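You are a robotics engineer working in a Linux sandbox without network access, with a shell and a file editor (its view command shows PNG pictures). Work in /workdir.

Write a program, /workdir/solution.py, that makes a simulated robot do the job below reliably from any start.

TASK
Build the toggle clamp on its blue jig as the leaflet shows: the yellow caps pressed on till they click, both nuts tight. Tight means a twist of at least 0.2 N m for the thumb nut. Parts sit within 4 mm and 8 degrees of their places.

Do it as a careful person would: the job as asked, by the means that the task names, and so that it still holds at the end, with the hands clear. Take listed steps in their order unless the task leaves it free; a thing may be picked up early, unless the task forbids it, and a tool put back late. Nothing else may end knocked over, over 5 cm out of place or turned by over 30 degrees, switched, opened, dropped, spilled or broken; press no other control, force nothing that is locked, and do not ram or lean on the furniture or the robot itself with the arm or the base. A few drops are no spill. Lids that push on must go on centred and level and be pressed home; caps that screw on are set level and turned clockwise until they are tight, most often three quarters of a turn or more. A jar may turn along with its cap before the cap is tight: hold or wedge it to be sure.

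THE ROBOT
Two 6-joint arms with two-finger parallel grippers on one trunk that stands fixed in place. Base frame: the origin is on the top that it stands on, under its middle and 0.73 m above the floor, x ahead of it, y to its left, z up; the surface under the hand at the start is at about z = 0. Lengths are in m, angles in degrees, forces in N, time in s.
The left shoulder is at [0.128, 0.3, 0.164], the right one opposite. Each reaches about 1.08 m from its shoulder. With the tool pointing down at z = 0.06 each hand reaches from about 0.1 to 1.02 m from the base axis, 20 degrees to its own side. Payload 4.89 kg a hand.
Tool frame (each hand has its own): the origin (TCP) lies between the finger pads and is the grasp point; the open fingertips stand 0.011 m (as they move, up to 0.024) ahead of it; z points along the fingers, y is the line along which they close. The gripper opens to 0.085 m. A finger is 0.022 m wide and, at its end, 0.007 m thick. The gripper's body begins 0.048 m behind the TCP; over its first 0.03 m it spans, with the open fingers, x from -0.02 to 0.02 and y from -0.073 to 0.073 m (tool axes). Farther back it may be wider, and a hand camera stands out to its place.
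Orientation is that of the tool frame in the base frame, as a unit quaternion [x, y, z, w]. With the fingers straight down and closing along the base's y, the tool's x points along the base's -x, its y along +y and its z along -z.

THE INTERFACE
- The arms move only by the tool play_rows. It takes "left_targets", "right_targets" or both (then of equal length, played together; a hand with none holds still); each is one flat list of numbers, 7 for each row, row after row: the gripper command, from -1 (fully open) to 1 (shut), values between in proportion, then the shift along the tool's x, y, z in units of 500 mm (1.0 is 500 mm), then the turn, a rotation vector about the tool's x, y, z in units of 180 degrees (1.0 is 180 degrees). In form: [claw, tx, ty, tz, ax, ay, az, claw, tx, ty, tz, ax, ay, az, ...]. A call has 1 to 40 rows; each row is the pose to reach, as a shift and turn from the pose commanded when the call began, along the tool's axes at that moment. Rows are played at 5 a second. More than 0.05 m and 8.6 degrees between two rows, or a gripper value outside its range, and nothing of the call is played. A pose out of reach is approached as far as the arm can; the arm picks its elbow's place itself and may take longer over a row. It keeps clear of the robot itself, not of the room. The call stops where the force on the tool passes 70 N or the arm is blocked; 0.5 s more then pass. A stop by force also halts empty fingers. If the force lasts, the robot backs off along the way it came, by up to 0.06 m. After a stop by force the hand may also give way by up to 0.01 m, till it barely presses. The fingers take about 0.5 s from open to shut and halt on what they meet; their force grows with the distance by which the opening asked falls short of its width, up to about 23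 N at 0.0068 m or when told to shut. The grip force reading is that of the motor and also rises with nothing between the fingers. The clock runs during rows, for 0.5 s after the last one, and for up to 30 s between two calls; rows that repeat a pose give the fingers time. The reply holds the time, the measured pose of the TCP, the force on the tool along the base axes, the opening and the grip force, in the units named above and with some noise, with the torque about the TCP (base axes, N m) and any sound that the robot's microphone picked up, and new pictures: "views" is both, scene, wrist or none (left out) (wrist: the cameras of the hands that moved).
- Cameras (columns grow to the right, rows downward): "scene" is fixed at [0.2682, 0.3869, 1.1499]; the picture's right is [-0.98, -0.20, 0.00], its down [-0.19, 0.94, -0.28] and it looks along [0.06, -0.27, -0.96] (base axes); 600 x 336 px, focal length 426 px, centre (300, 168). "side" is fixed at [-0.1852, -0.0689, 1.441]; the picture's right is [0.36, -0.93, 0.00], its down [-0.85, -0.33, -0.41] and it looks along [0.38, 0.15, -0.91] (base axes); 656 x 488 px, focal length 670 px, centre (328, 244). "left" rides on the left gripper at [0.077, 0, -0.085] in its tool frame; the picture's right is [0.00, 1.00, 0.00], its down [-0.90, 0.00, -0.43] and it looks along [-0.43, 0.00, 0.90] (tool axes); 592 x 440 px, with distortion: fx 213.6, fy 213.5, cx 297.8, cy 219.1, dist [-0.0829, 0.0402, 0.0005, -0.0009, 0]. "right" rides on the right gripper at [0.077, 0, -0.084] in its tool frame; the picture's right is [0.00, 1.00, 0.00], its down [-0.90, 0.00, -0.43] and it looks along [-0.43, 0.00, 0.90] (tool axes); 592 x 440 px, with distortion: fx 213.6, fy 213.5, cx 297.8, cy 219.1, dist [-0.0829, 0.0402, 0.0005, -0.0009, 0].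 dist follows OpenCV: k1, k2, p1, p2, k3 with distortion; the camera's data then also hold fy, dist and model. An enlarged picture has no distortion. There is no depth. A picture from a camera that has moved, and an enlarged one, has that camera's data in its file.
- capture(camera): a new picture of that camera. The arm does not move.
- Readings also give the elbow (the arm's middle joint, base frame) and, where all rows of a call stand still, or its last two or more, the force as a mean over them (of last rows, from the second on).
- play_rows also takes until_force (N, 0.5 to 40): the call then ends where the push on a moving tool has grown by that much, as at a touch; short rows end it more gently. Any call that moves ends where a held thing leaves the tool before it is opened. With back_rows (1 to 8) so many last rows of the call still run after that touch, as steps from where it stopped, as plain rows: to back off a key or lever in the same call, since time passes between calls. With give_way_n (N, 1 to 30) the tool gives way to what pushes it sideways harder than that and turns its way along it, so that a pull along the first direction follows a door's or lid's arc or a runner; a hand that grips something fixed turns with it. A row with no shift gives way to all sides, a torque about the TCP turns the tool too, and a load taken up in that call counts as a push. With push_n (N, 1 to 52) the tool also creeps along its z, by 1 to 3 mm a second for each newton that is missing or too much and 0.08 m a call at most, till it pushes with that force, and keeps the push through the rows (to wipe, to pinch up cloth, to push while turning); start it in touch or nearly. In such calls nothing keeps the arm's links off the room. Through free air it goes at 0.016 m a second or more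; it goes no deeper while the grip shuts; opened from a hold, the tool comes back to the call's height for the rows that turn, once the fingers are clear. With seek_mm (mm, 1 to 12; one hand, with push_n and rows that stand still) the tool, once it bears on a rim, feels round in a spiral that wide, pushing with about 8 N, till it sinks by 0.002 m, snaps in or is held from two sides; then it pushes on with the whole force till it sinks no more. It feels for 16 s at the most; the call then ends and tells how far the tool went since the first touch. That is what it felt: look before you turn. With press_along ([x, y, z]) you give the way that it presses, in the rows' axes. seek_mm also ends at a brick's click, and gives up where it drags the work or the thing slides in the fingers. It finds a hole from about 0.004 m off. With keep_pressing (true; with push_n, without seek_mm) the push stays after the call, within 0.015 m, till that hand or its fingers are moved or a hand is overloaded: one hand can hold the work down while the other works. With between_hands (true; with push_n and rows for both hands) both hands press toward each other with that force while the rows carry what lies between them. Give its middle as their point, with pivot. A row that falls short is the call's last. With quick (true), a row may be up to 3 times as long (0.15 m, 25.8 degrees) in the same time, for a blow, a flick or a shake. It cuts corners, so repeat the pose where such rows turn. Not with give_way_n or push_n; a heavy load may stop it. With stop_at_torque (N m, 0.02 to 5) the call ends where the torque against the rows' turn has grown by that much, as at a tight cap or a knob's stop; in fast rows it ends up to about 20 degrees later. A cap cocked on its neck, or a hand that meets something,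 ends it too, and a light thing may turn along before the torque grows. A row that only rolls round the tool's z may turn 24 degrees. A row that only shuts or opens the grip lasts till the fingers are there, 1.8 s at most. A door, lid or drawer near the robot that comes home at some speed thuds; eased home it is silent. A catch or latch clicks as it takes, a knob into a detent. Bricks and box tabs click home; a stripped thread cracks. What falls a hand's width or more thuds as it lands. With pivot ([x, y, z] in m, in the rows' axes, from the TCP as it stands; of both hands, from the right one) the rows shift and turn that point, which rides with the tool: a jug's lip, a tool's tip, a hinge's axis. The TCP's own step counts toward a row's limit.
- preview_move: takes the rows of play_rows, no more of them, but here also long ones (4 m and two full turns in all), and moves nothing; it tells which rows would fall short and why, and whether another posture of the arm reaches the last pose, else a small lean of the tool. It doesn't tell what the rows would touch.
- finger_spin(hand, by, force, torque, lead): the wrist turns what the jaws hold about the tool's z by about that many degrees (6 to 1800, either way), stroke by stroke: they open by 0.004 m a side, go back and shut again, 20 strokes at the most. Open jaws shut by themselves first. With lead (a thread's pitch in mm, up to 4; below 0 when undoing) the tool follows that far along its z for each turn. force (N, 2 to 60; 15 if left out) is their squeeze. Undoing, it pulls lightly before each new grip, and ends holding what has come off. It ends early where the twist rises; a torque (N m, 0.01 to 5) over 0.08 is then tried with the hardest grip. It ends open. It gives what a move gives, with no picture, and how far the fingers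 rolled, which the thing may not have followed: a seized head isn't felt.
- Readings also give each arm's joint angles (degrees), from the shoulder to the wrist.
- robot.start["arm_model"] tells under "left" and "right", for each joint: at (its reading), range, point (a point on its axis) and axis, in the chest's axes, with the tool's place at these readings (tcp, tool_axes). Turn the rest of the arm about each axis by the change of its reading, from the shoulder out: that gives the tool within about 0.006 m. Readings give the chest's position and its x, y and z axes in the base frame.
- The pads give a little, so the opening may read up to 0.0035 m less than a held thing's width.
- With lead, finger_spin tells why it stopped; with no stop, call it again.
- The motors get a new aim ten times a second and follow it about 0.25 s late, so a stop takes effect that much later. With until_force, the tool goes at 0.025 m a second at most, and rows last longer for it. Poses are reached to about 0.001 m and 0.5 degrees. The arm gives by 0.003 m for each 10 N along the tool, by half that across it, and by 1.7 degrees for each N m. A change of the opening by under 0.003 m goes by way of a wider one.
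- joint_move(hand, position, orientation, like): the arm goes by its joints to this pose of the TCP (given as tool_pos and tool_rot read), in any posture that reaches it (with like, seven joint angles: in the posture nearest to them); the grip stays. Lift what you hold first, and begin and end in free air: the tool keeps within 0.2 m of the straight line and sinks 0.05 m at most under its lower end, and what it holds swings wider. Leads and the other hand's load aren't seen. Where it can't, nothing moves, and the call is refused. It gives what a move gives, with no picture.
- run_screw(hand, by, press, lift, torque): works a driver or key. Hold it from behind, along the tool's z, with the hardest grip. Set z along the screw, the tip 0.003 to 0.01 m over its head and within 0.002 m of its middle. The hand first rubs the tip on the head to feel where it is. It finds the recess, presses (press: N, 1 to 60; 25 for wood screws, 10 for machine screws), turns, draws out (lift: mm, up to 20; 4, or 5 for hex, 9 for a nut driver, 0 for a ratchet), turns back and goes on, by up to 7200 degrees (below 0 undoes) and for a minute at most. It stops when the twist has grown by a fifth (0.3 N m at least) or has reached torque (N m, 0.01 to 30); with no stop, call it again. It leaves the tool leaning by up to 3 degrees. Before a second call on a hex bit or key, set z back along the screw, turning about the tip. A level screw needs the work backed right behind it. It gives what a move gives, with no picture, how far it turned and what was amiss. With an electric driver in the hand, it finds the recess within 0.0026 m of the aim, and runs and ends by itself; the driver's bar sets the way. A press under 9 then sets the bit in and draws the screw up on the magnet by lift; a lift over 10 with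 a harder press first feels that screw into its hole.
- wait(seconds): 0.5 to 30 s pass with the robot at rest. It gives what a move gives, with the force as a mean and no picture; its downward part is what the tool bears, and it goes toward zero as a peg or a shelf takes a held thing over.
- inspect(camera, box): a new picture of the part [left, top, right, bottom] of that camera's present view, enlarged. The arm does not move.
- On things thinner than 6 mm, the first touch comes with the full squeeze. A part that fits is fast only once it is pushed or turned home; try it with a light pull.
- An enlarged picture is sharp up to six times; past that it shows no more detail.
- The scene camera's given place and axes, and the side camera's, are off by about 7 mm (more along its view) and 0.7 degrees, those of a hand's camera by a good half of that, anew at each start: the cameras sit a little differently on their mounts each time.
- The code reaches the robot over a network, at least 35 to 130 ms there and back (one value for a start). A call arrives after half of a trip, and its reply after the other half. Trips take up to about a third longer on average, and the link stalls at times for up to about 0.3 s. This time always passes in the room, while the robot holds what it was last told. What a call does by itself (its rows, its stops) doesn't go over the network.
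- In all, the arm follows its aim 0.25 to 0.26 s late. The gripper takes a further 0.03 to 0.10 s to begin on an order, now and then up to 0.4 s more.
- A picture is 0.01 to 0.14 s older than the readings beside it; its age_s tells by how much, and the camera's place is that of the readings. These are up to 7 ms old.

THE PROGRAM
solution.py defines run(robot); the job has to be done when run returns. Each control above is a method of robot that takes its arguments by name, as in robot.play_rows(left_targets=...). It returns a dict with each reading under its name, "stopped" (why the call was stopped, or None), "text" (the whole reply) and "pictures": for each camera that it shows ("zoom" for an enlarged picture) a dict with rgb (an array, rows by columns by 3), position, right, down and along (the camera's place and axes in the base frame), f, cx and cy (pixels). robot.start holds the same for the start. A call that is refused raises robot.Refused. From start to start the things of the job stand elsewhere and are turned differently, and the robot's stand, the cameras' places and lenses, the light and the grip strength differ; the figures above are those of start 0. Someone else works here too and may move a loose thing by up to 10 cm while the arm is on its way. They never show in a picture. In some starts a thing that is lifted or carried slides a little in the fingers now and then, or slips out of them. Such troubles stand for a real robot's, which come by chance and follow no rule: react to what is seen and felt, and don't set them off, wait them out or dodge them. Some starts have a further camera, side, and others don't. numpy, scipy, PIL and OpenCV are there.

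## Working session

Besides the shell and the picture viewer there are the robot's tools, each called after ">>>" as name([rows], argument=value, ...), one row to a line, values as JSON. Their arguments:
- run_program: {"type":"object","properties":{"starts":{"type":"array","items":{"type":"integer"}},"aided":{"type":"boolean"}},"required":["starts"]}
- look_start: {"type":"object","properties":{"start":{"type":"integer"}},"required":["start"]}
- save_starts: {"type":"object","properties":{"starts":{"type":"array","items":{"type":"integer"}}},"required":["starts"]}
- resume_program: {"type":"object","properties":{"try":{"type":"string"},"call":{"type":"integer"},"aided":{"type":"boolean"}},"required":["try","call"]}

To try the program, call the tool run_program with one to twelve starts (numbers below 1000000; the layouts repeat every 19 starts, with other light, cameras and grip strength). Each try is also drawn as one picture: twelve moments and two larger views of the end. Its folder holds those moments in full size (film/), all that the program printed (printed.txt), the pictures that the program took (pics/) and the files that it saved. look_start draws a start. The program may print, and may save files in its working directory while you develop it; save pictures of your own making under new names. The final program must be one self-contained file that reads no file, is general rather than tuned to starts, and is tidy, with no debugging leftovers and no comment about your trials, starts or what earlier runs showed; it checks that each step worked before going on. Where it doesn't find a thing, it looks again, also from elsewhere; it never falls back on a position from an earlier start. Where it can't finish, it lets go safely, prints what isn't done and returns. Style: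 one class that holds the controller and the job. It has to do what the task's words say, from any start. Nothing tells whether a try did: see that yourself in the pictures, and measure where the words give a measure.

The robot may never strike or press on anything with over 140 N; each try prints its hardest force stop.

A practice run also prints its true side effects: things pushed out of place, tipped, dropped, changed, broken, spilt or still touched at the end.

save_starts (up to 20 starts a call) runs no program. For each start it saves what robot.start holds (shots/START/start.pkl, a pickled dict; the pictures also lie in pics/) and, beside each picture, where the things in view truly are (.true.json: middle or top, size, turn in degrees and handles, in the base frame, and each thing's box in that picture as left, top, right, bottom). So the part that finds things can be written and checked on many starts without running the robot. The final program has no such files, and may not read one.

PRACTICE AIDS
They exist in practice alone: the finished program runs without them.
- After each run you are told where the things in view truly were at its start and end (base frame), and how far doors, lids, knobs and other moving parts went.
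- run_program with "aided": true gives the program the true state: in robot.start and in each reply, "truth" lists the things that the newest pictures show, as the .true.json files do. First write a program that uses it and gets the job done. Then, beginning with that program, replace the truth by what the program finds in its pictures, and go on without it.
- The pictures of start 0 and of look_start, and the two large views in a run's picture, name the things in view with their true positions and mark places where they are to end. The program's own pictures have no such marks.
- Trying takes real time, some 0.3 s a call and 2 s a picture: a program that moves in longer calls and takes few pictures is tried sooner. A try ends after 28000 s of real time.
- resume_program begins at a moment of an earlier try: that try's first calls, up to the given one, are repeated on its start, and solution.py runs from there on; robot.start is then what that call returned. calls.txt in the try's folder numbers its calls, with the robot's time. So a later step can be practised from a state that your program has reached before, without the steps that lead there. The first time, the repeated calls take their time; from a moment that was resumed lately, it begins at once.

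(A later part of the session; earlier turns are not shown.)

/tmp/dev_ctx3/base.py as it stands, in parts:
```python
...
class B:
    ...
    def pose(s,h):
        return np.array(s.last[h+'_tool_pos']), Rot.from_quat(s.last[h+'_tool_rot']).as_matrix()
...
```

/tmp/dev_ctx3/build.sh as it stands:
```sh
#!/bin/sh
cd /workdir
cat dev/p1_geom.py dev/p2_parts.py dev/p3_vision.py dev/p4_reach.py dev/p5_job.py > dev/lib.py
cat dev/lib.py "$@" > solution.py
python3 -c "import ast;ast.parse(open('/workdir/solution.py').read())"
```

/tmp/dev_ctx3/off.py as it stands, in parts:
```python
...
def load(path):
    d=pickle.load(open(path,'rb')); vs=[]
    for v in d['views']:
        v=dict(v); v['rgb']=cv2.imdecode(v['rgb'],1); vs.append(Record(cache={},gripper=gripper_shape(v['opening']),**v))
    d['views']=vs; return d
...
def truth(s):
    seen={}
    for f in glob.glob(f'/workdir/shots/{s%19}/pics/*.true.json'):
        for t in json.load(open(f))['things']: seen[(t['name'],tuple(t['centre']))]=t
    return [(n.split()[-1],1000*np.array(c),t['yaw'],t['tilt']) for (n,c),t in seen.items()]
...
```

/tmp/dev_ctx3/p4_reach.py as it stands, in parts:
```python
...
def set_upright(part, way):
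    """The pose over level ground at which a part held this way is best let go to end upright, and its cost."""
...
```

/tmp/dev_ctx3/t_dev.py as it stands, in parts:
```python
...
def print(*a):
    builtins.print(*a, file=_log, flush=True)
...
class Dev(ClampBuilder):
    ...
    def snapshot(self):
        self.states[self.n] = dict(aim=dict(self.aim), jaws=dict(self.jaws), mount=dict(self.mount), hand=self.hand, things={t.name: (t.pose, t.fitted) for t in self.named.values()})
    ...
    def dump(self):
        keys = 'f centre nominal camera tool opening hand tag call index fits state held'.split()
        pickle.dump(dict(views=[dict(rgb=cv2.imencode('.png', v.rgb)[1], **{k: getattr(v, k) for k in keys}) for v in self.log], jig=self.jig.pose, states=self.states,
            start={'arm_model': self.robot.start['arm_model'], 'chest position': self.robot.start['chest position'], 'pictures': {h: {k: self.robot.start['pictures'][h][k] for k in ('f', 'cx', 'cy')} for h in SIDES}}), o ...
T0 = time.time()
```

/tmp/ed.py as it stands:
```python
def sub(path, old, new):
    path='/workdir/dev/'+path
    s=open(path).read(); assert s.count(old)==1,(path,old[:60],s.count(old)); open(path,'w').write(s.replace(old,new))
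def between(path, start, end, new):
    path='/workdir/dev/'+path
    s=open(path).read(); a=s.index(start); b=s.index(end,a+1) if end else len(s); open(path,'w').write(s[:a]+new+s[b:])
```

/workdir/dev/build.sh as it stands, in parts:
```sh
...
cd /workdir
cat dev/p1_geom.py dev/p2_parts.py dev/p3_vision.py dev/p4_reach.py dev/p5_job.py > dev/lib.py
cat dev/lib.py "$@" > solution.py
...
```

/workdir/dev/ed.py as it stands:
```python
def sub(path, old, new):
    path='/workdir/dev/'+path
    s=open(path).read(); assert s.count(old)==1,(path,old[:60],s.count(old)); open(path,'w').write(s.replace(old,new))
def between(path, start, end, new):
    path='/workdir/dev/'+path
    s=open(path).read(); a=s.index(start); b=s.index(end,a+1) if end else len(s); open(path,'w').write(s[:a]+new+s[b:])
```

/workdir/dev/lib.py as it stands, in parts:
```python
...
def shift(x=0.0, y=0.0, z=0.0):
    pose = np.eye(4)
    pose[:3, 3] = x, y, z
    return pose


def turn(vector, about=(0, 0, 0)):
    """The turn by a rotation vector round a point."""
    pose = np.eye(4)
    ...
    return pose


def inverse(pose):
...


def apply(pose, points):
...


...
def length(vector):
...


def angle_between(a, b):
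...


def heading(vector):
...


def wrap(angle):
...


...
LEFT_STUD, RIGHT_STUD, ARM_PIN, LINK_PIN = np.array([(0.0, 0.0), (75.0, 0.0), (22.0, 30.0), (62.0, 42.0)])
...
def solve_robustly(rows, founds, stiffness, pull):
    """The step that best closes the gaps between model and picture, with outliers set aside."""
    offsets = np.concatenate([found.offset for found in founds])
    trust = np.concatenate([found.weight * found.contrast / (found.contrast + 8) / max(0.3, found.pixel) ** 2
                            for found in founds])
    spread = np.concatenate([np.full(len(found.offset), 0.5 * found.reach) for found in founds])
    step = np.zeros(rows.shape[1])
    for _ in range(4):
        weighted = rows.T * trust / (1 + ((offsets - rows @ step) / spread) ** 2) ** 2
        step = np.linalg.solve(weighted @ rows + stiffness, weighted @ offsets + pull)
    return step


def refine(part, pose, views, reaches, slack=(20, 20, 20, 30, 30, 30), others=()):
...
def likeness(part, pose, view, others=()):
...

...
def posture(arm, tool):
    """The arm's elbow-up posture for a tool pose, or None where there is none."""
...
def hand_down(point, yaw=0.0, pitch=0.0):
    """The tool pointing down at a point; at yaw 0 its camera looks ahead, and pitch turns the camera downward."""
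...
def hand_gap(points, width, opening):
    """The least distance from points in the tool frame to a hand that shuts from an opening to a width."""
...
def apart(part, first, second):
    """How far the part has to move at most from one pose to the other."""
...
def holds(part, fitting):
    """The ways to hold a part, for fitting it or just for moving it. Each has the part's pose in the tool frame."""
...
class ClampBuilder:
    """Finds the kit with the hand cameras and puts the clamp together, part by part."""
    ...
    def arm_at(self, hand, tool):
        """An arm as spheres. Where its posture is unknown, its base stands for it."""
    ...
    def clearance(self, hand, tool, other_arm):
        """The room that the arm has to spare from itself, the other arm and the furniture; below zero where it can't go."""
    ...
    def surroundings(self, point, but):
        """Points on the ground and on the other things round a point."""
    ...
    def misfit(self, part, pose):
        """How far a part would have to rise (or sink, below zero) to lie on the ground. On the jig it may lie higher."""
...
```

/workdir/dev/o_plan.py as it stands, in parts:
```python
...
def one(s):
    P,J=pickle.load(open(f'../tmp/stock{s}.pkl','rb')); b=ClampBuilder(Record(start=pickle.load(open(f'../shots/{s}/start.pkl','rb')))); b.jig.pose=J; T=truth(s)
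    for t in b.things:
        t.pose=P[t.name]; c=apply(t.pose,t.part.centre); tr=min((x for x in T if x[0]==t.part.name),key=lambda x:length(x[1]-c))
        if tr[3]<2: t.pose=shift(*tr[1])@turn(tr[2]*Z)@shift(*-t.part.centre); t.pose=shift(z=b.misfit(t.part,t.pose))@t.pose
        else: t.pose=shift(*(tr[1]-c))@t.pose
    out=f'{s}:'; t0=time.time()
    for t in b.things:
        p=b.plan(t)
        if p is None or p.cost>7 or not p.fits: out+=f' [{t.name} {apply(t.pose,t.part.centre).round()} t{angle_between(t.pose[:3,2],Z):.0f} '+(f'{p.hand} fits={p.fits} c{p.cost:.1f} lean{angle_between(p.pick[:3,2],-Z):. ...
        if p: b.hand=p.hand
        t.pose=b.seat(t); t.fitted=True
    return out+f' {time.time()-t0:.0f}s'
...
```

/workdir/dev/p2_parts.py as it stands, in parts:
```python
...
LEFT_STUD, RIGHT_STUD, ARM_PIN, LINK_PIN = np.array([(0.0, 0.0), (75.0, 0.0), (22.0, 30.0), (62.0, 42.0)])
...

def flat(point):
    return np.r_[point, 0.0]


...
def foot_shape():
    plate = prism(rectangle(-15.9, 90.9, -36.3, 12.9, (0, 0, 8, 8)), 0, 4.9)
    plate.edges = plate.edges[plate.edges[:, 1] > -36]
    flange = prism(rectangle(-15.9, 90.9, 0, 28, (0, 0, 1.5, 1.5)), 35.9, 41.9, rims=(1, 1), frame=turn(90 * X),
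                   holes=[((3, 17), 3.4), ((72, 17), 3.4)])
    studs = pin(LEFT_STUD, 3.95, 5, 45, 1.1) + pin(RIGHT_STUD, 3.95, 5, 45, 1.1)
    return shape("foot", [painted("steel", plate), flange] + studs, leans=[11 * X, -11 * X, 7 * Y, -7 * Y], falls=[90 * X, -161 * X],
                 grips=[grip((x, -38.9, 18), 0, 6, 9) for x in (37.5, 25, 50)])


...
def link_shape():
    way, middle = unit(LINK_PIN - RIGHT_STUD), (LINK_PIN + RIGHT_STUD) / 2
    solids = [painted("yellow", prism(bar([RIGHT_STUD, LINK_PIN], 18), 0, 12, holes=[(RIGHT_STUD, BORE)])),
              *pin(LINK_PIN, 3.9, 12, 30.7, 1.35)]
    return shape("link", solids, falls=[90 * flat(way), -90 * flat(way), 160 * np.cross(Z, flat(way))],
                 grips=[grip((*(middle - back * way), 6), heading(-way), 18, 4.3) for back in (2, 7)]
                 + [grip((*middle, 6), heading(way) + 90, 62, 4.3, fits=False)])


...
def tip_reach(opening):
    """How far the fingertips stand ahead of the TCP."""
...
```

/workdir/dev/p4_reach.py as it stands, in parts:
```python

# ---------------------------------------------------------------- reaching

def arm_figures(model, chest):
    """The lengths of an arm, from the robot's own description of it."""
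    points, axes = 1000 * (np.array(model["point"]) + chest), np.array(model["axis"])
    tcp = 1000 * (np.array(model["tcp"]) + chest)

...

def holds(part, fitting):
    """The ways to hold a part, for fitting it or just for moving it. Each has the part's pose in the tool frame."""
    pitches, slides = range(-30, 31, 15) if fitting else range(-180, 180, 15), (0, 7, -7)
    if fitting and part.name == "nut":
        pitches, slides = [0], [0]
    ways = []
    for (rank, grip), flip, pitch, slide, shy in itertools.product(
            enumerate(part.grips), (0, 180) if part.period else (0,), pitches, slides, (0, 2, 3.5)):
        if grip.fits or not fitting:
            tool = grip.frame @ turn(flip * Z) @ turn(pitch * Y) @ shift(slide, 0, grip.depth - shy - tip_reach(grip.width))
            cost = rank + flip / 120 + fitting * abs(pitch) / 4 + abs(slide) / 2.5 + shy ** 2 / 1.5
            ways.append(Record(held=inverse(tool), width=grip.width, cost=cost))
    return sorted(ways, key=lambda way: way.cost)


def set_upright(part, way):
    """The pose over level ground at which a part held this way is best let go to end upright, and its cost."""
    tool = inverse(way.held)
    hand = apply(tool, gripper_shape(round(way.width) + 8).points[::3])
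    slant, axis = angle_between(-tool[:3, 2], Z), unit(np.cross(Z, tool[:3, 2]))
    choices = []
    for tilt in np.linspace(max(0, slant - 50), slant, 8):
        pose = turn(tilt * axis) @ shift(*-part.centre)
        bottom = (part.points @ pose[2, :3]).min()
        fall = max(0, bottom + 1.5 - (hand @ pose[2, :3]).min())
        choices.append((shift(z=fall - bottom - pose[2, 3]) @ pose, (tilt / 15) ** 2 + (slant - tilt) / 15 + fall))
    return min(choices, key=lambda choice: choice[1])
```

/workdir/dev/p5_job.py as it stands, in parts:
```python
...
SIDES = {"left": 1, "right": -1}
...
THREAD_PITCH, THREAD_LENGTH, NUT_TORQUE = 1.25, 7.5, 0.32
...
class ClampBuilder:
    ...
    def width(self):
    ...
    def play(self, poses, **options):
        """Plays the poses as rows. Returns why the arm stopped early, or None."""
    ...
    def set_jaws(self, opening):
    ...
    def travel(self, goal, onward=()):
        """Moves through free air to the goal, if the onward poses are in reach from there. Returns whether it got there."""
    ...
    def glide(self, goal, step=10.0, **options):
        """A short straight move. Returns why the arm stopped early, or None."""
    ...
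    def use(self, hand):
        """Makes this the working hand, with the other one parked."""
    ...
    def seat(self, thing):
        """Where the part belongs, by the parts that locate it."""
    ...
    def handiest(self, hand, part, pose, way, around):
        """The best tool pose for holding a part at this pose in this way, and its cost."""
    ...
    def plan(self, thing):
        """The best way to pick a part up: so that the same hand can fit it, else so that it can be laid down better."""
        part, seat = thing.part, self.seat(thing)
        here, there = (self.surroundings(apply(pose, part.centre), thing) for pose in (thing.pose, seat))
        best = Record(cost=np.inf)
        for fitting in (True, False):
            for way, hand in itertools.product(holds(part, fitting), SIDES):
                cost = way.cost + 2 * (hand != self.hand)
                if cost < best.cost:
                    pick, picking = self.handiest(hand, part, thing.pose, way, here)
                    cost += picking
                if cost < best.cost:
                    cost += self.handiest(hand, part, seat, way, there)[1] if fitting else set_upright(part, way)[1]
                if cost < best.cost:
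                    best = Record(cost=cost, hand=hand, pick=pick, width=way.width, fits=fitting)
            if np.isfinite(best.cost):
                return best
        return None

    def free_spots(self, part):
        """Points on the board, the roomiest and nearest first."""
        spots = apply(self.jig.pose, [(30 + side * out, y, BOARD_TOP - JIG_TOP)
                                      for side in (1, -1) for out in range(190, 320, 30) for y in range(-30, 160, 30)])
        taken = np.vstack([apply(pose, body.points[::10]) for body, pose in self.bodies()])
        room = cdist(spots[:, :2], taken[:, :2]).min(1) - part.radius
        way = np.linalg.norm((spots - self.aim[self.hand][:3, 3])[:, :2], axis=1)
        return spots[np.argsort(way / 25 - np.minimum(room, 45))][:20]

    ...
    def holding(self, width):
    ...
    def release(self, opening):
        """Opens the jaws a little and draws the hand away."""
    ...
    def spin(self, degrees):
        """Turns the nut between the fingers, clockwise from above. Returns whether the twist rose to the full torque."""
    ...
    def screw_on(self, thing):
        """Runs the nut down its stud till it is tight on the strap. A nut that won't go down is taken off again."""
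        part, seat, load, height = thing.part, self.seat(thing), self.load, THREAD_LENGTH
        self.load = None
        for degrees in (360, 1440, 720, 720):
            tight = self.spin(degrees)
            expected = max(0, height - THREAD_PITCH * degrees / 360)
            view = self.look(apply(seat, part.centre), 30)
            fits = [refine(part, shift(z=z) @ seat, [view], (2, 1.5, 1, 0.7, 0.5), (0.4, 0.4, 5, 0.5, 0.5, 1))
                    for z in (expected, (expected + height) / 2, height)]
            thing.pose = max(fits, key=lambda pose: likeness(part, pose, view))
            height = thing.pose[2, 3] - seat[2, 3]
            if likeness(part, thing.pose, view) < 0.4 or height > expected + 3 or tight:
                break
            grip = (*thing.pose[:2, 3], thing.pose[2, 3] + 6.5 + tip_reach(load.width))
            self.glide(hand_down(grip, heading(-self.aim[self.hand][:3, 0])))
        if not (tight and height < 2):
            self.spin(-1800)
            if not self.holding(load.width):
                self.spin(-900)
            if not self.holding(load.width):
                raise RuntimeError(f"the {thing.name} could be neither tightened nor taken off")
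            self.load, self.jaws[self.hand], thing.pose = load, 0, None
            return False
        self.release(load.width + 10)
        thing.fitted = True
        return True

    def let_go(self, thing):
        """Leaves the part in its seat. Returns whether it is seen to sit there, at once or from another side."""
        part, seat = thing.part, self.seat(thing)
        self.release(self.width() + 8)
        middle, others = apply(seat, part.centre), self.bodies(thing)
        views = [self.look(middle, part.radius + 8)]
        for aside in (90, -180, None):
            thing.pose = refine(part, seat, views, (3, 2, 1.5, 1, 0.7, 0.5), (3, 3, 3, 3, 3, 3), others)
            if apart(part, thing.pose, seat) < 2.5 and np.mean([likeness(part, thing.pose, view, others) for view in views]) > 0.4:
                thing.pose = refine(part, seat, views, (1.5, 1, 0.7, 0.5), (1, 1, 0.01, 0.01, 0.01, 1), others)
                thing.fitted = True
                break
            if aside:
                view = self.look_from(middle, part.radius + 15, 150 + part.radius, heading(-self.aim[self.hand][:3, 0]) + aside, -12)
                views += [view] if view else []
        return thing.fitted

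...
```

```bash
cd /workdir/dev; cat > o_near.py <<'E'
from off import *
import lib
for s,name in ((0,'link'),(13,'link'),(4,'link'),(14,'link'),(8,'foot')):
    P,J=pickle.load(open(f'../tmp/stock{s}.pkl','rb')); b=ClampBuilder(Record(start=pickle.load(open(f'../shots/{s}/start.pkl','rb')))); b.jig.pose=J; T=truth(s)
    t=b.named[name]; tr=[x for x in T if x[0]==name][0]; t.pose=shift(*tr[1])@turn(tr[2]*Z)@shift(*-t.part.centre); t.pose=shift(z=b.misfit(t.part,t.pose))@t.pose
    around=b.surroundings(tr[1],t); print(s,name,tr[1:],'base',b.arm['left'].base, 'length axis',heading(t.pose[:3,:2]@(LINK_PIN-RIGHT_STUD)))
    for pk in ((320,-135),(320,-300),(200,-350),(350,50)):
        res=[]
        other=b.arm_at('left',hand_down(b.arm['left'].base+(*pk,440)))
        for way in holds(t.part,False):
            tool=t.pose@inverse(way.held); lean=angle_between(tool[:3,2],-Z)
            if lean>62: continue
            fl=hand_gap(apply(inverse(tool),around.ground),way.width,way.width+7)
            if fl<0.8: continue
            room=[b.clearance('right',tool@shift(z=-k),other) for k in (0,55,90)]
            res.append((round(min(room)),np.round(room),round(lean),round(heading(-tool[:3,0])),way.width,round(way.cost,1)))
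        print('  ',pk,round(posture(b.arm['left'],hand_down(b.arm['left'].base+(*pk,440))).bearing),sorted(res,key=lambda r:-r[0])[:2])
E
python3 o_near.py; cd ..; python3 - <<'E'
import cv2,numpy as np
ims=[cv2.imread(f'shots/{s}/pics/000_scene.png') for s in (0,13,4,8)]
cv2.imwrite('tmp/a.png',cv2.resize(np.vstack([np.hstack(ims[:2]),np.hstack(ims[2:])]),None,fx=1.3,fy=1.3))
E
```

```text
0 link (array([186., 391.,  15.]), -58.0, 0) base [ 59.9 419.8 163.9] length axis 49.19854122006587
   (320, -135) 0 [(-18, array([-18.,  -3.,   8.]), 15, 49, 18, 6.5), (-18, array([-18.,   1.,   8.]), 15, -131, 18, 8.0)]
   (320, -300) -25 [(-18, array([-18.,   1.,   8.]), 15, 49, 18, 6.5), (-18, array([-18.,   1.,   8.]), 15, -131, 18, 8.0)]
   (200, -350) -41 [(-18, array([-18.,   1.,   8.]), 15, 49, 18, 6.5), (-18, array([-18.,   1.,   8.]), 15, -131, 18, 8.0)]
   (350, 50) 30 [(-35, array([-35., -27.,  -8.]), 15, -131, 18, 8.0), (-35, array([-35., -26.,  -7.]), 15, -131, 18, 13.5)]
13 link (array([182., 323.,  15.]), 113.0, 0) base [ 59.9 420.2 164.4] length axis -139.80145877993414
   (320, -135) 0 [(4, array([ 4., 17., 22.]), 15, -140, 18, 8.2), (4, array([ 4., 16., 21.]), 15, -140, 18, 12.0)]
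   (320, -300) -25 [(4, array([ 4., 21., 25.]), 15, -140, 18, 8.2), (4, array([ 4., 21., 25.]), 15, 40, 18, 9.7)]
   (200, -350) -41 [(4, array([ 4., 21., 25.]), 15, -140, 18, 8.2), (4, array([ 4., 21., 25.]), 15, 40, 18, 9.7)]
   (350, 50) 30 [(-50, array([-47., -50., -30.]), 15, -140, 18, 2.7), (-50, array([-47., -50., -30.]), 15, -140, 18, 8.2)]
4 link (array([182., 235.,  15.]), -47.0, 0) base [ 60.1 419.9 164. ] length axis 60.19854122006588
   (320, -135) 0 [(32, array([32., 52., 72.]), 30, 150, 62, 9.0), (32, array([32., 53., 73.]), 30, 150, 62, 14.5)]
   (320, -300) -25 [(54, array([54., 72., 86.]), 15, 150, 62, 14.5), (52, array([52., 72., 85.]), 15, 150, 62, 9.0)]
   (200, -350) -41 [(60, array([60., 64., 62.]), 0, 60, 18, 8.2), (60, array([60., 65., 63.]), 0, 60, 18, 9.2)]
   (350, 50) 30 [(-14, array([-14.,  23.,  52.]), 45, -30, 62, 13.0), (-15, array([-15.,  21.,  51.]), 45, -30, 62, 7.5)]
14 link (array([179., 236.,  15.]), 151.0, 0) base [ 60.  420.  164.1] length axis -101.80145877993415
   (320, -135) 0 [(29, array([29., 50., 70.]), 30, 168, 62, 7.5), (29, array([29., 50., 71.]), 30, 168, 62, 13.0)]
   (320, -300) -25 [(54, array([54., 69., 83.]), 15, 168, 62, 13.0), (52, array([52., 69., 82.]), 15, 168, 62, 7.5)]
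   (200, -350) -41 [(60, array([60., 65., 63.]), 0, 78, 18, 9.7), (60, array([60., 62., 61.]), 0, 78, 18, 10.7)]
   (350, 50) 30 [(-19, array([-19.,  14.,  42.]), 45, -12, 62, 9.0), (-19, array([-19.,  15.,  43.]), 45, -12, 62, 14.5)]
8 foot (array([176., 338.,  22.]), 87.0, 0) base [ 60.  420.1 163.9] length axis -165.80145877993414
   (320, -135) 0 [(0, array([22.,  0.,  0.]), 45, -93, 6, 12.0), (-5, array([23., -2., -5.]), 45, -93, 6, 11.0)]
   (320, -300) -25 [(40, array([40., 44., 47.]), 30, -93, 6, 12.0), (40, array([40., 44., 47.]), 30, 87, 6, 13.5)]
   (200, -350) -41 [(40, array([40., 65., 73.]), 30, -93, 6, 12.0), (40, array([40., 65., 73.]), 30, 87, 6, 13.5)]
   (350, 50) 30 [(-36, array([-36., -32., -24.]), 45, -93, 6, 12.0), (-40, array([-36., -40., -36.]), 45, -93, 6, 11.0)]
```

View /workdir/tmp/a.png

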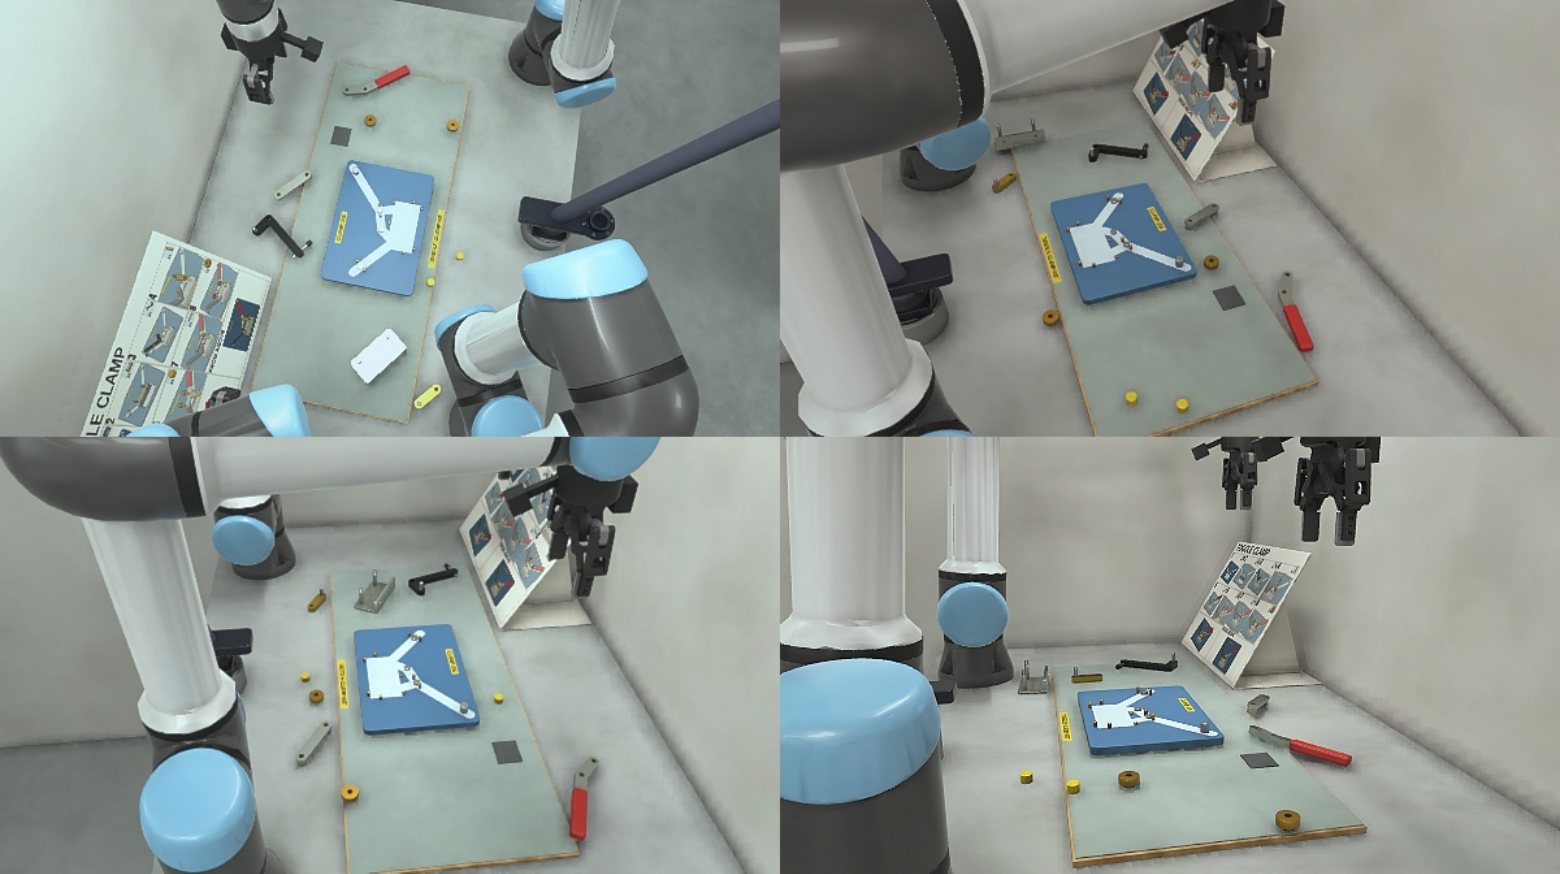

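```bash
cd /workdir/dev; grep -h "spin\|screwed" ../runs/014_start5/log.txt ../runs/014_start6/log.txt; python3 - <<'E'
from ed import *
sub('p2_parts.py','''def flat(point):''','''def pin_grips(centre, top):
    """Grips from all sides on a round pin, which serve to move a part out of a tight spot."""
    return [grip((*centre, top - 6), along, 7.8, 6, fits=False) for along in range(0, 180, 30)]


def flat(point):''')
sub('p2_parts.py','''grips=[grip((x, -38.9, 18), 0, 6, 9) for x in (37.5, 25, 50)])''','''grips=[grip((x, -38.9, 18), 0, 6, 9) for x in (37.5, 25, 50)]
                 + pin_grips(LEFT_STUD, 40) + pin_grips(RIGHT_STUD, 40))''')
sub('p2_parts.py','''+ [grip((*middle, 6), heading(way) + 90, 62, 4.3, fits=False)])''','''+ [grip((*middle, 6), heading(way) + 90, 62, 4.3, fits=False)] + pin_grips(LINK_PIN, 30))''')
between('p4_reach.py','def holds','\n\ndef set_upright','''def holds(part):
    """The ways to hold a part, the best first. Each has the part's pose in the tool frame and tells if it suits fitting."""
    ways = []
    for (rank, grip), flip, pitch, slide, shy in itertools.product(
            enumerate(part.grips), (0, 180) if part.period else (0,), range(-180, 180, 15), (0, 7, -7), (0, 2, 3.5)):
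        tool = grip.frame @ turn(flip * Z) @ turn(pitch * Y) @ shift(slide, 0, grip.depth - shy - tip_reach(grip.width))
        fits = grip.fits and (pitch == slide == 0 if part.name == "nut" else abs(pitch) <= 30)
        cost = min(rank, 3) + flip / 120 + (abs(pitch) / 4 if fits else DETOUR) + abs(slide) / 2.5 + shy ** 2 / 1.5
        ways.append(Record(held=inverse(tool), width=grip.width, fits=fits, cost=cost))
    return sorted(ways, key=lambda way: way.cost)
''')
sub('p4_reach.py','''reaching

''','''reaching

DETOUR = 14


''')
between('p5_job.py','        best = Record(cost=np.inf)\n','    def free_spots','''        best, least = None, np.inf
        for way, hand in itertools.product(holds(part), SIDES):
            cost = way.cost + 2 * (hand != self.hand)
            if cost < least:
                pick, picking = self.handiest(hand, part, thing.pose, way, here)
                cost += picking
            if cost < least:
                cost += self.handiest(hand, part, seat, way, there)[1] if way.fits else set_upright(part, way)[1]
            if cost < least:
                best, least = Record(hand=hand, pick=pick, width=way.width, fits=way.fits, cost=cost), cost
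        return best

''')
E
./build.sh dev/t_dev.py dev/t_full.py; sed -i 's/p.cost>7/p.cost>12/' o_plan.py; time OMP_NUM_THREADS=1 python3 o_plan.py
```

```text
   [222] spin 360 False 360.0 [312.6  99.   92.4] w 37.7
   [225] spin 1440 False 940.0 [312.8  99.7  90.5] w 37.7
   [228] spin 720 False 720.0 [312.4 100.3  89. ] w 37.7
   [231] spin 720 True 141.0 [312.5 100.2  88.5] w 37.7
   [235] screwed left nut True [ 0.08  0.58 -0.01]
   [261] spin 360 False 360.0 [312.8  25.7  91. ] w 38.6
   [264] spin 1440 False 1100.0 [312.9  25.1  91.5] w 38.6
   [267] spin 720 False 720.0 [313.3  25.4  89.9] w 38.6
   [270] spin 720 True 11.0 [313.1  24.7  88.2] w 38.6
   [274] screwed right nut True [0.52 0.21 0.42]
   [208] spin 360 False 360.0 [313.4 100.8  91.5] w 37.2
   [211] spin 1440 False 1000.0 [312.6 100.1  91.4] w 37.1
   [214] spin 720 False 720.0 [313.   99.9  88.8] w 37.6
   [217] spin 720 True 110.0 [313.5  99.5  89.1] w 37.4
   [221] screwed left nut True [ 0.46 -0.35 -0.22]
   [233] spin 360 False 360.0 [312.6  24.3  94.1] w 36.9
   [236] spin 1440 False 1130.0 [312.6  24.7  91.2] w 37.6
   [239] spin 720 True 671.0 [313.1  24.3  88.8] w 37.4
   [243] screwed right nut True [-0.06 -0.47 -0.53]
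0: [arm [548. 133.  23.] t7 right fits=True c19.6 lean10] [link [186. 391.  15.] t0 right fits=False c22.5 lean15] 18s
1: 7s
2: [link [200.  13.  15.] t0 right fits=False c17.2 lean0] 13s
3: 8s
4: [link [182. 235.  15.] t0 right fits=False c21.7 lean15] 12s
5: 9s
6: [foot [179. 306.  28.] t8 left fits=True c15.1 lean14] 11s
7: [link [191.   7.  15.] t0 right fits=True c13.5 lean0] 10s
8: [foot [176. 338.  22.] t0 left fits=False c24.1 lean30] 26s
9: [link [557.  47.  20.] t12 left fits=False c24.4 lean33] 21s
10: [link [151. -22.  23.] t16 right fits=False c22.7 lean30] 20s
11: [foot [184. 316.  29.] t7 right fits=True c15.8 lean23] [link [183. 124.   9.] t92 right fits=False c26.7 lean32] [right nut [ 205. -223.   12.] t29 right fits=False c21.5 lean9] 27s
12: [link [180. 177.  15.] t0 right fits=True c15.2 lean0] [right cap [ 195. -370.    8.] t93 left fits=False c30.7 lean18] [left nut [ 199. -311.    7.] t0 left fits=False c22.4 lean30] 22s
13: [link [182. 323.  15.] t0 left fits=False c22.1 lean30] 16s
14: [link [179. 236.  15.] t0 left fits=False c21.3 lean15] [strap [540.  -7.  14.] t16 left fits=True c16.9 lean15] [left nut [ 197. -351.    7.] t0 left fits=False c22.3 lean30] [right nut [ 189. -262.    7.] t0 right fits=False c21.8 lean15] 34s
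15: [right cap [ 544. -104.    8.] t16 right fits=True c14.4 lean11] 17s
16: [strap [ 293. -395.   14.] t21 NONE] [left nut [ 203. -336.    9.] t12 right fits=False c23.8 lean34] [right nut [ 184. -262.    7.] t0 right fits=False c19.4 lean15] 33s
17: [right nut [ 187. -365.    7.] t0 right fits=False c22.6 lean30] 17s
18: 9s
real	2m50.619s
user	5m26.685s
sys	0m0.439s
```

```bash
cd /workdir/dev; python3 - <<'E'
from ed import *
sub('p5_job.py','''        for degrees in (360, 1440, 720, 720):
            tight = self.spin(degrees)
            expected = max(0, height - THREAD_PITCH * degrees / 360)
''','''        for degrees in (360, 900, 900, 900, 900, 900):
            tight = self.spin(degrees)
            expected = max(0, height - THREAD_PITCH * self.reading["fingers rolled"] / 360)
''')
sub('p5_job.py','''            self.spin(-1800)
            if not self.holding(load.width):
                self.spin(-900)
            if not self.holding(load.width):
''','''            for _ in range(4):
                self.spin(-900)
                if self.holding(load.width):
                    break
            else:
''')
sub('p5_job.py','''            if apart(part, thing.pose, seat) < 2.5 and np.mean([likeness(part, thing.pose, view, others) for view in views]) > 0.4:
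''','''            seated = length(apply(thing.pose, part.centre) - middle) < 2.5 and apart(part, thing.pose, seat) < 2.5 + part.radius / 30
            if seated and np.mean([likeness(part, thing.pose, view, others) for view in views]) > 0.4:
''')
E
cat > t_torque.py <<'E'
def run(robot):
    b = Dev(robot)
    try:
        b.run()
        for t in b.things[-2:]:
            if not t.fitted: continue
            b.use('right'); seat = b.seat(t); way = holds(t.part)[0]
            tool, cost = b.handiest('right', t.part, t.pose, way, b.surroundings(seat[:3, 3], t))
            b.jaws['right'] = 38; b.travel(shift(z=50) @ tool); b.glide(tool, 5); b.set_jaws(0); out = []
            for k in range(16):
                b.play([turn(1.0 * Z, tool[:3, 3]) @ b.aim['right']] * 2)
                out.append((round(wrap(heading(b.tool()[:3, 0]) - heading(tool[:3, 0])), 1), b.reading['right_ft_torque'][2]))
            print('UNDO', t.name, b.width(), out); b.release(38)
    except Exception:
        import traceback; print(traceback.format_exc()); raise
    finally: b.snapshot(); print('end', b.n, b.reading['clock'], round(time.time() - T0)); b.dump()
E
./build.sh dev/t_dev.py dev/t_torque.py
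```

```text
(no output)
```

>>> run_program(starts=[0,8,11,12,13,16])

```text
start 0: the program ran to its end; ended at 398 s after 202 calls; force stops 0; side effects: tc link is still touched; picture: runs/018_start0/film.png
truly, at the start (base frame, m): clamp foot middle [0.297, 0.333, 0.032], turned -127.0 degrees; clamp arm middle [0.548, 0.133, 0.023], turned 4.0 degrees; short link middle [0.186, 0.391, 0.015], turned -58.0 degrees; clamp handle middle [0.425, -0.276, 0.017], turned 178.0 degrees; cover strap middle [0.553, 0.015, 0.014], turned -134.0 degrees; pivot cap middle [0.22, 0.167, 0.016], turned -20.0 degrees; pivot cap middle [0.169, 0.097, 0.006], turned 34.0 degrees; thumb nut middle [0.235, -0.194, 0.017], turned -79.0 degrees; thumb nut middle [0.42, -0.169, 0.017], turned 70.0 degrees; toggle clamp leaflet middle [0.649, 0.43, 0.133], turned -91.0 degrees; clamp jig middle [0.35, 0.07, 0.025], turned -90.0 degrees; toggle clamp kit board middle [0.373, 0.07, 0.006], turned -90.0 degrees
truly, at the end (base frame, m): clamp foot middle [0.298, 0.062, 0.047], turned -90.0 degrees; clamp arm middle [0.349, 0.137, 0.045], turned -90.0 degrees; short link middle [0.254, 0.364, 0.092], turned -138.0 degrees; clamp handle middle [0.425, -0.276, 0.017], turned 178.0 degrees; cover strap middle [0.553, 0.015, 0.014], turned -134.0 degrees; pivot cap middle [0.22, 0.167, 0.016], turned -20.0 degrees; pivot cap middle [0.169, 0.097, 0.006], turned 34.0 degrees; thumb nut middle [0.235, -0.194, 0.017], turned -79.0 degrees; thumb nut middle [0.42, -0.169, 0.017], turned 70.0 degrees; clamp jig middle [0.35, 0.07, 0.025], turned -90.0 degrees; toggle clamp kit board middle [0.373, 0.07, 0.006], turned -90.0 degrees; toggle clamp leaflet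 middle [0.649, 0.43, 0.133], turned -91.0 degrees

start 8: the program ran to its end; ended at 882 s after 345 calls; force stops 0; side effects: none; picture: runs/018_start8/film.png
truly, at the start (base frame, m): clamp foot middle [0.176, 0.338, 0.022], turned 87.0 degrees; clamp arm middle [0.416, 0.397, 0.025], turned 6.0 degrees; short link middle [0.281, 0.318, 0.025], turned 75.0 degrees; clamp handle middle [0.554, -0.086, 0.013], turned -87.0 degrees; cover strap middle [0.561, 0.102, 0.013], turned 54.0 degrees; pivot cap middle [0.167, -0.1, 0.006], turned 61.0 degrees; pivot cap middle [0.223, -0.162, 0.016], turned -73.0 degrees; thumb nut middle [0.292, -0.16, 0.017], turned -43.0 degrees; thumb nut middle [0.445, -0.296, 0.017], turned 2.0 degrees; toggle clamp leaflet middle [0.652, 0.443, 0.133], turned -90.0 degrees; clamp jig middle [0.35, 0.07, 0.025], turned -90.0 degrees; toggle clamp kit board middle [0.373, 0.07, 0.006], turned -90.0 degrees
truly, at the end (base frame, m): clamp foot middle [0.298, 0.062, 0.047], turned -90.0 degrees; clamp arm middle [0.349, 0.137, 0.045], turned -90.0 degrees; short link middle [0.334, 0.032, 0.045], turned -90.0 degrees; clamp handle middle [0.387, 0.016, 0.047], turned -90.0 degrees; cover strap middle [0.313, 0.062, 0.05], turned 90.0 degrees; pivot cap middle [0.355, 0.038, 0.059], turned 52.0 degrees; pivot cap middle [0.343, 0.078, 0.059], turned -71.0 degrees; thumb nut middle [0.313, 0.1, 0.066], turned -58.0 degrees; thumb nut middle [0.313, 0.025, 0.066], turned -20.0 degrees; clamp jig middle [0.351, 0.07, 0.025], turned -90.0 degrees; toggle clamp kit board middle [0.373, 0.07, 0.006], turned -90.0 degrees

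start 11: the program ran to its end; ended at 284 s after 161 calls; force stops 0; side effects: tc link is still touched; picture: runs/018_start11/film.png
truly, at the start (base frame, m): clamp foot middle [0.184, 0.316, 0.029], turned 7.0 degrees; clamp arm middle [0.428, 0.338, 0.025], turned 53.0 degrees; short link middle [0.183, 0.124, 0.009], turned 88.0 degrees; clamp handle middle [0.455, -0.258, 0.018], turned 15.0 degrees; cover strap middle [0.257, -0.339, 0.018], turned -40.0 degrees; pivot cap middle [0.532, -0.06, 0.016], turned 126.0 degrees; pivot cap middle [0.181, -0.007, 0.006], turned 165.0 degrees; thumb nut middle [0.496, -0.117, 0.017], turned -70.0 degrees; thumb nut middle [0.205, -0.223, 0.012], turned -144.0 degrees; toggle clamp leaflet middle [0.647, 0.259, 0.133], turned -90.0 degrees; clamp jig middle [0.351, -0.03, 0.025], turned -90.0 degrees; toggle clamp kit board middle [0.373, -0.03, 0.006], turned -90.0 degrees
truly, at the end (base frame, m): clamp foot middle [0.298, -0.037, 0.047], turned -90.0 degrees; clamp arm middle [0.349, 0.038, 0.045], turned -90.0 degrees; short link middle [0.183, 0.125, 0.092], turned 89.0 degrees; clamp handle middle [0.455, -0.258, 0.018], turned 15.0 degrees; cover strap middle [0.257, -0.339, 0.018], turned -40.0 degrees; pivot cap middle [0.532, -0.06, 0.016], turned 126.0 degrees; pivot cap middle [0.181, -0.007, 0.006], turned 165.0 degrees; thumb nut middle [0.496, -0.117, 0.017], turned -70.0 degrees; thumb nut middle [0.205, -0.223, 0.011], turned -145.0 degrees; clamp jig middle [0.351, -0.03, 0.025], turned -90.0 degrees; toggle clamp kit board middle [0.373, -0.03, 0.006], turned -90.0 degrees

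start 12: the program ran to its end; ended at 638 s after 289 calls; force stops 0; side effects: none; picture: runs/018_start12/film.png
truly, at the start (base frame, m): clamp foot middle [0.286, 0.189, 0.032], turned -51.0 degrees; clamp arm middle [0.417, 0.209, 0.025], turned -87.0 degrees; short link middle [0.18, 0.177, 0.015], turned 51.0 degrees; clamp handle middle [0.519, -0.428, 0.017], turned 41.0 degrees; cover strap middle [0.319, -0.406, 0.018], turned -59.0 degrees; pivot cap middle [0.155, -0.135, 0.006], turned 28.0 degrees; pivot cap middle [0.195, -0.37, 0.008], turned 91.0 degrees; thumb nut middle [0.372, -0.282, 0.017], turned -60.0 degrees; thumb nut middle [0.199, -0.311, 0.007], turned 175.0 degrees; clamp jig middle [0.351, -0.08, 0.025], turned -90.0 degrees; toggle clamp kit board middle [0.373, -0.08, 0.006], turned -90.0 degrees
truly, at the end (base frame, m): clamp foot middle [0.299, -0.087, 0.047], turned -89.0 degrees; clamp arm middle [0.35, -0.013, 0.045], turned -90.0 degrees; short link middle [0.335, -0.118, 0.045], turned -90.0 degrees; clamp handle middle [0.389, -0.132, 0.047], turned -88.0 degrees; cover strap middle [0.319, -0.406, 0.018], turned -59.0 degrees; pivot cap middle [0.343, -0.072, 0.059], turned 32.0 degrees; pivot cap middle [0.284, -0.253, 0.016], turned -133.0 degrees; thumb nut middle [0.372, -0.282, 0.017], turned -60.0 degrees; thumb nut middle [0.199, -0.311, 0.007], turned 175.0 degrees

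start 13: the program ran to its end; ended at 917 s after 348 calls; force stops 0; side effects: none; picture: runs/018_start13/film.png
truly, at the start (base frame, m): clamp foot middle [0.236, 0.469, 0.029], turned 2.0 degrees; clamp arm middle [0.43, 0.341, 0.025], turned -171.0 degrees; short link middle [0.182, 0.323, 0.015], turned 113.0 degrees; clamp handle middle [0.57, -0.181, 0.007], turned -143.0 degrees; cover strap middle [0.515, 0.079, 0.014], turned 29.0 degrees; pivot cap middle [0.273, -0.251, 0.016], turned 86.0 degrees; pivot cap middle [0.334, -0.285, 0.016], turned -104.0 degrees; thumb nut middle [0.199, -0.067, 0.007], turned 29.0 degrees; thumb nut middle [0.48, -0.045, 0.017], turned -150.0 degrees; toggle clamp leaflet middle [0.645, 0.41, 0.133], turned -90.0 degrees; clamp jig middle [0.35, 0.07, 0.025], turned -90.0 degrees; toggle clamp kit board middle [0.373, 0.07, 0.006], turned -90.0 degrees
truly, at the end (base frame, m): clamp foot middle [0.299, 0.063, 0.047], turned -89.0 degrees; clamp arm middle [0.349, 0.137, 0.045], turned -90.0 degrees; short link middle [0.335, 0.032, 0.045], turned -90.0 degrees; clamp handle middle [0.387, 0.016, 0.047], turned -91.0 degrees; cover strap middle [0.313, 0.063, 0.05], turned 90.0 degrees; pivot cap middle [0.343, 0.078, 0.059], turned 83.0 degrees; pivot cap middle [0.355, 0.038, 0.059], turned -108.0 degrees; thumb nut middle [0.313, 0.025, 0.066], turned 13.0 degrees; thumb nut middle [0.313, 0.1, 0.066], turned -166.0 degrees; clamp jig middle [0.351, 0.07, 0.025], turned -90.0 degrees; toggle clamp kit board middle [0.373, 0.07, 0.006], turned -90.0 degrees

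start 16: the program ran to its end; ended at 641 s after 319 calls; force stops 0; side effects: tc nut0 is still touched; picture: runs/018_start16/film.png
truly, at the start (base frame, m): clamp foot middle [0.215, 0.349, 0.032], turned 13.0 degrees; clamp arm middle [0.424, 0.347, 0.025], turned -96.0 degrees; short link middle [0.334, 0.361, 0.023], turned -6.0 degrees; clamp handle middle [0.481, -0.382, 0.017], turned 139.0 degrees; cover strap middle [0.293, -0.395, 0.014], turned -139.0 degrees; pivot cap middle [0.082, -0.175, 0.006], turned 66.0 degrees; pivot cap middle [0.579, -0.057, 0.006], turned 44.0 degrees; thumb nut middle [0.203, -0.336, 0.009], turned 38.0 degrees; thumb nut middle [0.184, -0.262, 0.007], turned -54.0 degrees; toggle clamp leaflet middle [0.645, 0.31, 0.133], turned -90.0 degrees; toggle clamp kit board middle [0.373, -0.03, 0.006], turned -90.0 degrees; clamp jig middle [0.35, -0.03, 0.025], turned -90.0 degrees
truly, at the end (base frame, m): clamp foot middle [0.299, -0.038, 0.047], turned -90.0 degrees; clamp arm middle [0.35, 0.037, 0.045], turned -90.0 degrees; short link middle [0.334, -0.068, 0.045], turned -90.0 degrees; clamp handle middle [0.388, -0.084, 0.047], turned -90.0 degrees; cover strap middle [0.313, -0.038, 0.05], turned -90.0 degrees; pivot cap middle [0.355, -0.062, 0.059], turned 71.0 degrees; pivot cap middle [0.343, -0.022, 0.059], turned 50.0 degrees; thumb nut middle [0.203, -0.336, 0.097], turned 37.0 degrees; thumb nut middle [0.184, -0.262, 0.007], turned -54.0 degrees; clamp jig middle [0.351, -0.03, 0.025], turned -90.0 degrees; toggle clamp kit board middle [0.373, -0.03, 0.006], turned -90.0 degrees
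```

```bash
cd /workdir; cat > dev/lg <<'E'
#!/bin/sh
# lg RUN start tail
grep -v "fit v\|^stock" /workdir/runs/$1_start$2/log.txt | tail -n ${3:-12} | cut -c1-${4:-210}
E
chmod +x dev/lg; for s in 0 11 12 16; do echo "--- $s"; dev/lg 018 $s 11; done; grep -h UNDO runs/018_start*/log.txt
```

```text
--- 0
   [156] grasp link right fits True cost 6.1 yaw 49 lean 0 w 18.3 True
   [158] STOP play_rows stopped in row 8 (right hand): the held thing left the tool; the commanded pose is now the measured one
   [158] LOST link [314.3 273.4 110.6] [316.  274.8  25.4] y-67.8 t0.4
   [170] travel failed right [224.95 290.38 145.99] -81 [220.4 290.4 149.6] play
   [194] grasp link right fits False cost 27.3 yaw -50 lean 0 w 61.8 True
   [199] load v36 True 0.87 [-0.04  0.07 -0.28] [-0.48  0.14  0.09] w 61.8
Stopped: there is no place to put the link down.
   [202] load v37 True 0.87 [-0.    0.    0.01] [0.01 0.   0.  ] w 61.8
The hands are not clear: there is no place to put the link down.
Not done: link, handle, left cap, right cap, strap, left nut, right nut.
end 202 398.3 723
--- 11
   [134] load v24 True 0.83 [-0.28 -0.   -0.12] [-0.24  0.03 -0.01] w 18.1
   [137] insert arm True calls 2 [-0.16  0.53 -0.26] [1.4, -2.5, -1.7]
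   [141] verified v25+0 arm True apart 0.8 [0.8] [-0.22  0.08 -0.  ]
[141] t=237.6 real=482 == link
   [155] grasp link right fits False cost 25.6 yaw 178 lean 15 w 61.7 True
   [158] load v28 True 0.69 [ 0.09 -0.01 -0.41] [ 0.76 -0.01 -0.47] w 61.7
Stopped: there is no place to put the link down.
   [161] load v29 True 0.66 [ 0.02  0.01 -0.04] [-0.   -0.08 -0.02] w 61.7
The hands are not clear: there is no place to put the link down.
Not done: link, handle, left cap, right cap, strap, left nut, right nut.
end 161 284.0 571
--- 12
   [256] load v56 True 0.46 [-0.56 -0.76 -1.33] [ 0.19 -7.67 -0.02] w 18.9
   [259] SEEK , tilt: [-10.4, 61.3] | stopped in row 3 (left hand): it sank and bears again, or is held from two sides; the commanded pose is now the measured one
   [259] STOP play_rows stopped in row 3 (left hand): it sank and bears again, or is held from two sides; the commanded pose is now th
   [260] insert right cap True calls 3 [ 1.75 -0.27 -0.77] [-0.5, 0.6, 2.0]
   [267] load v57 True 0.44 [5.44 0.04 5.45] [  0.69 -22.77   0.67] w 15.9
   [269] insert right cap True calls 1 [-0.43 -0.1   0.27] [-0.7, -0.8, 5.3]
   [276] load v58 True 0.49 [ 3.07  0.91 -1.17] [-1.19 -9.51 -0.66] w 15.7
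   [284] PUT DOWN right cap [ 283.4 -270.1   16.2] y-180.0 t0.0
Stopped: the right cap could not be fitted.
Not done: right cap, strap, left nut, right nut.
end 289 638.3 1192
--- 16
   [295] load v57 True 0.80 [ 0.32 -1.75  0.16] [15.79  0.27 -4.48] w 20.0
   [298] insert strap True calls 2 [0.51 0.18 0.26] [-1.4, 0.7, 5.9]
   [302] verified v58+0 strap True apart 2.3 [0.89] [0.25 0.2  0.  ]
[302] t=598.1 real=985 == left nut
   [313] grasp left nut left fits False cost 22.0 yaw 175 lean 24 w 24.8 True
   [316] load v61 True 0.62 [-2.52 -0.    7.34] [-0.68  9.45  0.38] w 24.8
Stopped: there is no place to put the left nut down.
   [319] load v62 True 0.55 [-1.03  0.18  1.46] [ 0.29  0.11 -0.38] w 24.8
The hands are not clear: there is no place to put the left nut down.
Not done: left nut, right nut.
end 319 640.6 1047
UNDO left nut 24.400000000000002 [(0.7, -0.04), (1.7, -0.03), (2.9, -0.01), (4.0, -0.01), (5.1, 0.05), (6.1, -0.04), (6.8, -0.01), (7.7, -0.06), (8.7, -0.16), (9.7, -0.14), (10.5, -0.17), (11.5, -0.25), (12.5, -0.25), (13.7, -0.24), (14.5, -0.16), (15.8, -0.08)]
UNDO right nut 24.6 [(0.8, -0.17), (1.8, -0.12), (2.6, -0.07), (3.7, -0.17), (4.7, -0.05), (5.7, -0.08), (6.7, -0.1), (7.9, -0.1), (8.9, -0.09), (9.7, -0.04), (10.8, -0.06), (12.1, -0.06), (13.0, -0.01), (14.2, 0.06), (15.1, 0.07), (16.0, 0.0)]
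UNDO left nut 24.5 [(0.9, -0.04), (1.8, -0.03), (2.9, 0.0), (4.0, 0.04), (5.0, 0.09), (5.8, -0.01), (6.8, -0.07), (7.8, -0.06), (8.6, -0.13), (9.8, -0.17), (10.4, -0.19), (11.5, -0.24), (12.4, -0.27), (13.7, -0.18), (14.4, -0.23), (15.7, -0.21)]
UNDO right nut 25.0 [(0.5, -0.2), (1.6, -0.19), (2.4, -0.19), (3.8, -0.15), (4.6, -0.1), (5.7, -0.16), (6.6, -0.1), (7.6, -0.1), (8.7, -0.09), (9.8, -0.08), (10.6, -0.1), (11.7, -0.1), (12.7, -0.07), (13.7, -0.04), (14.7, -0.01), (15.8, 0.11)]
```

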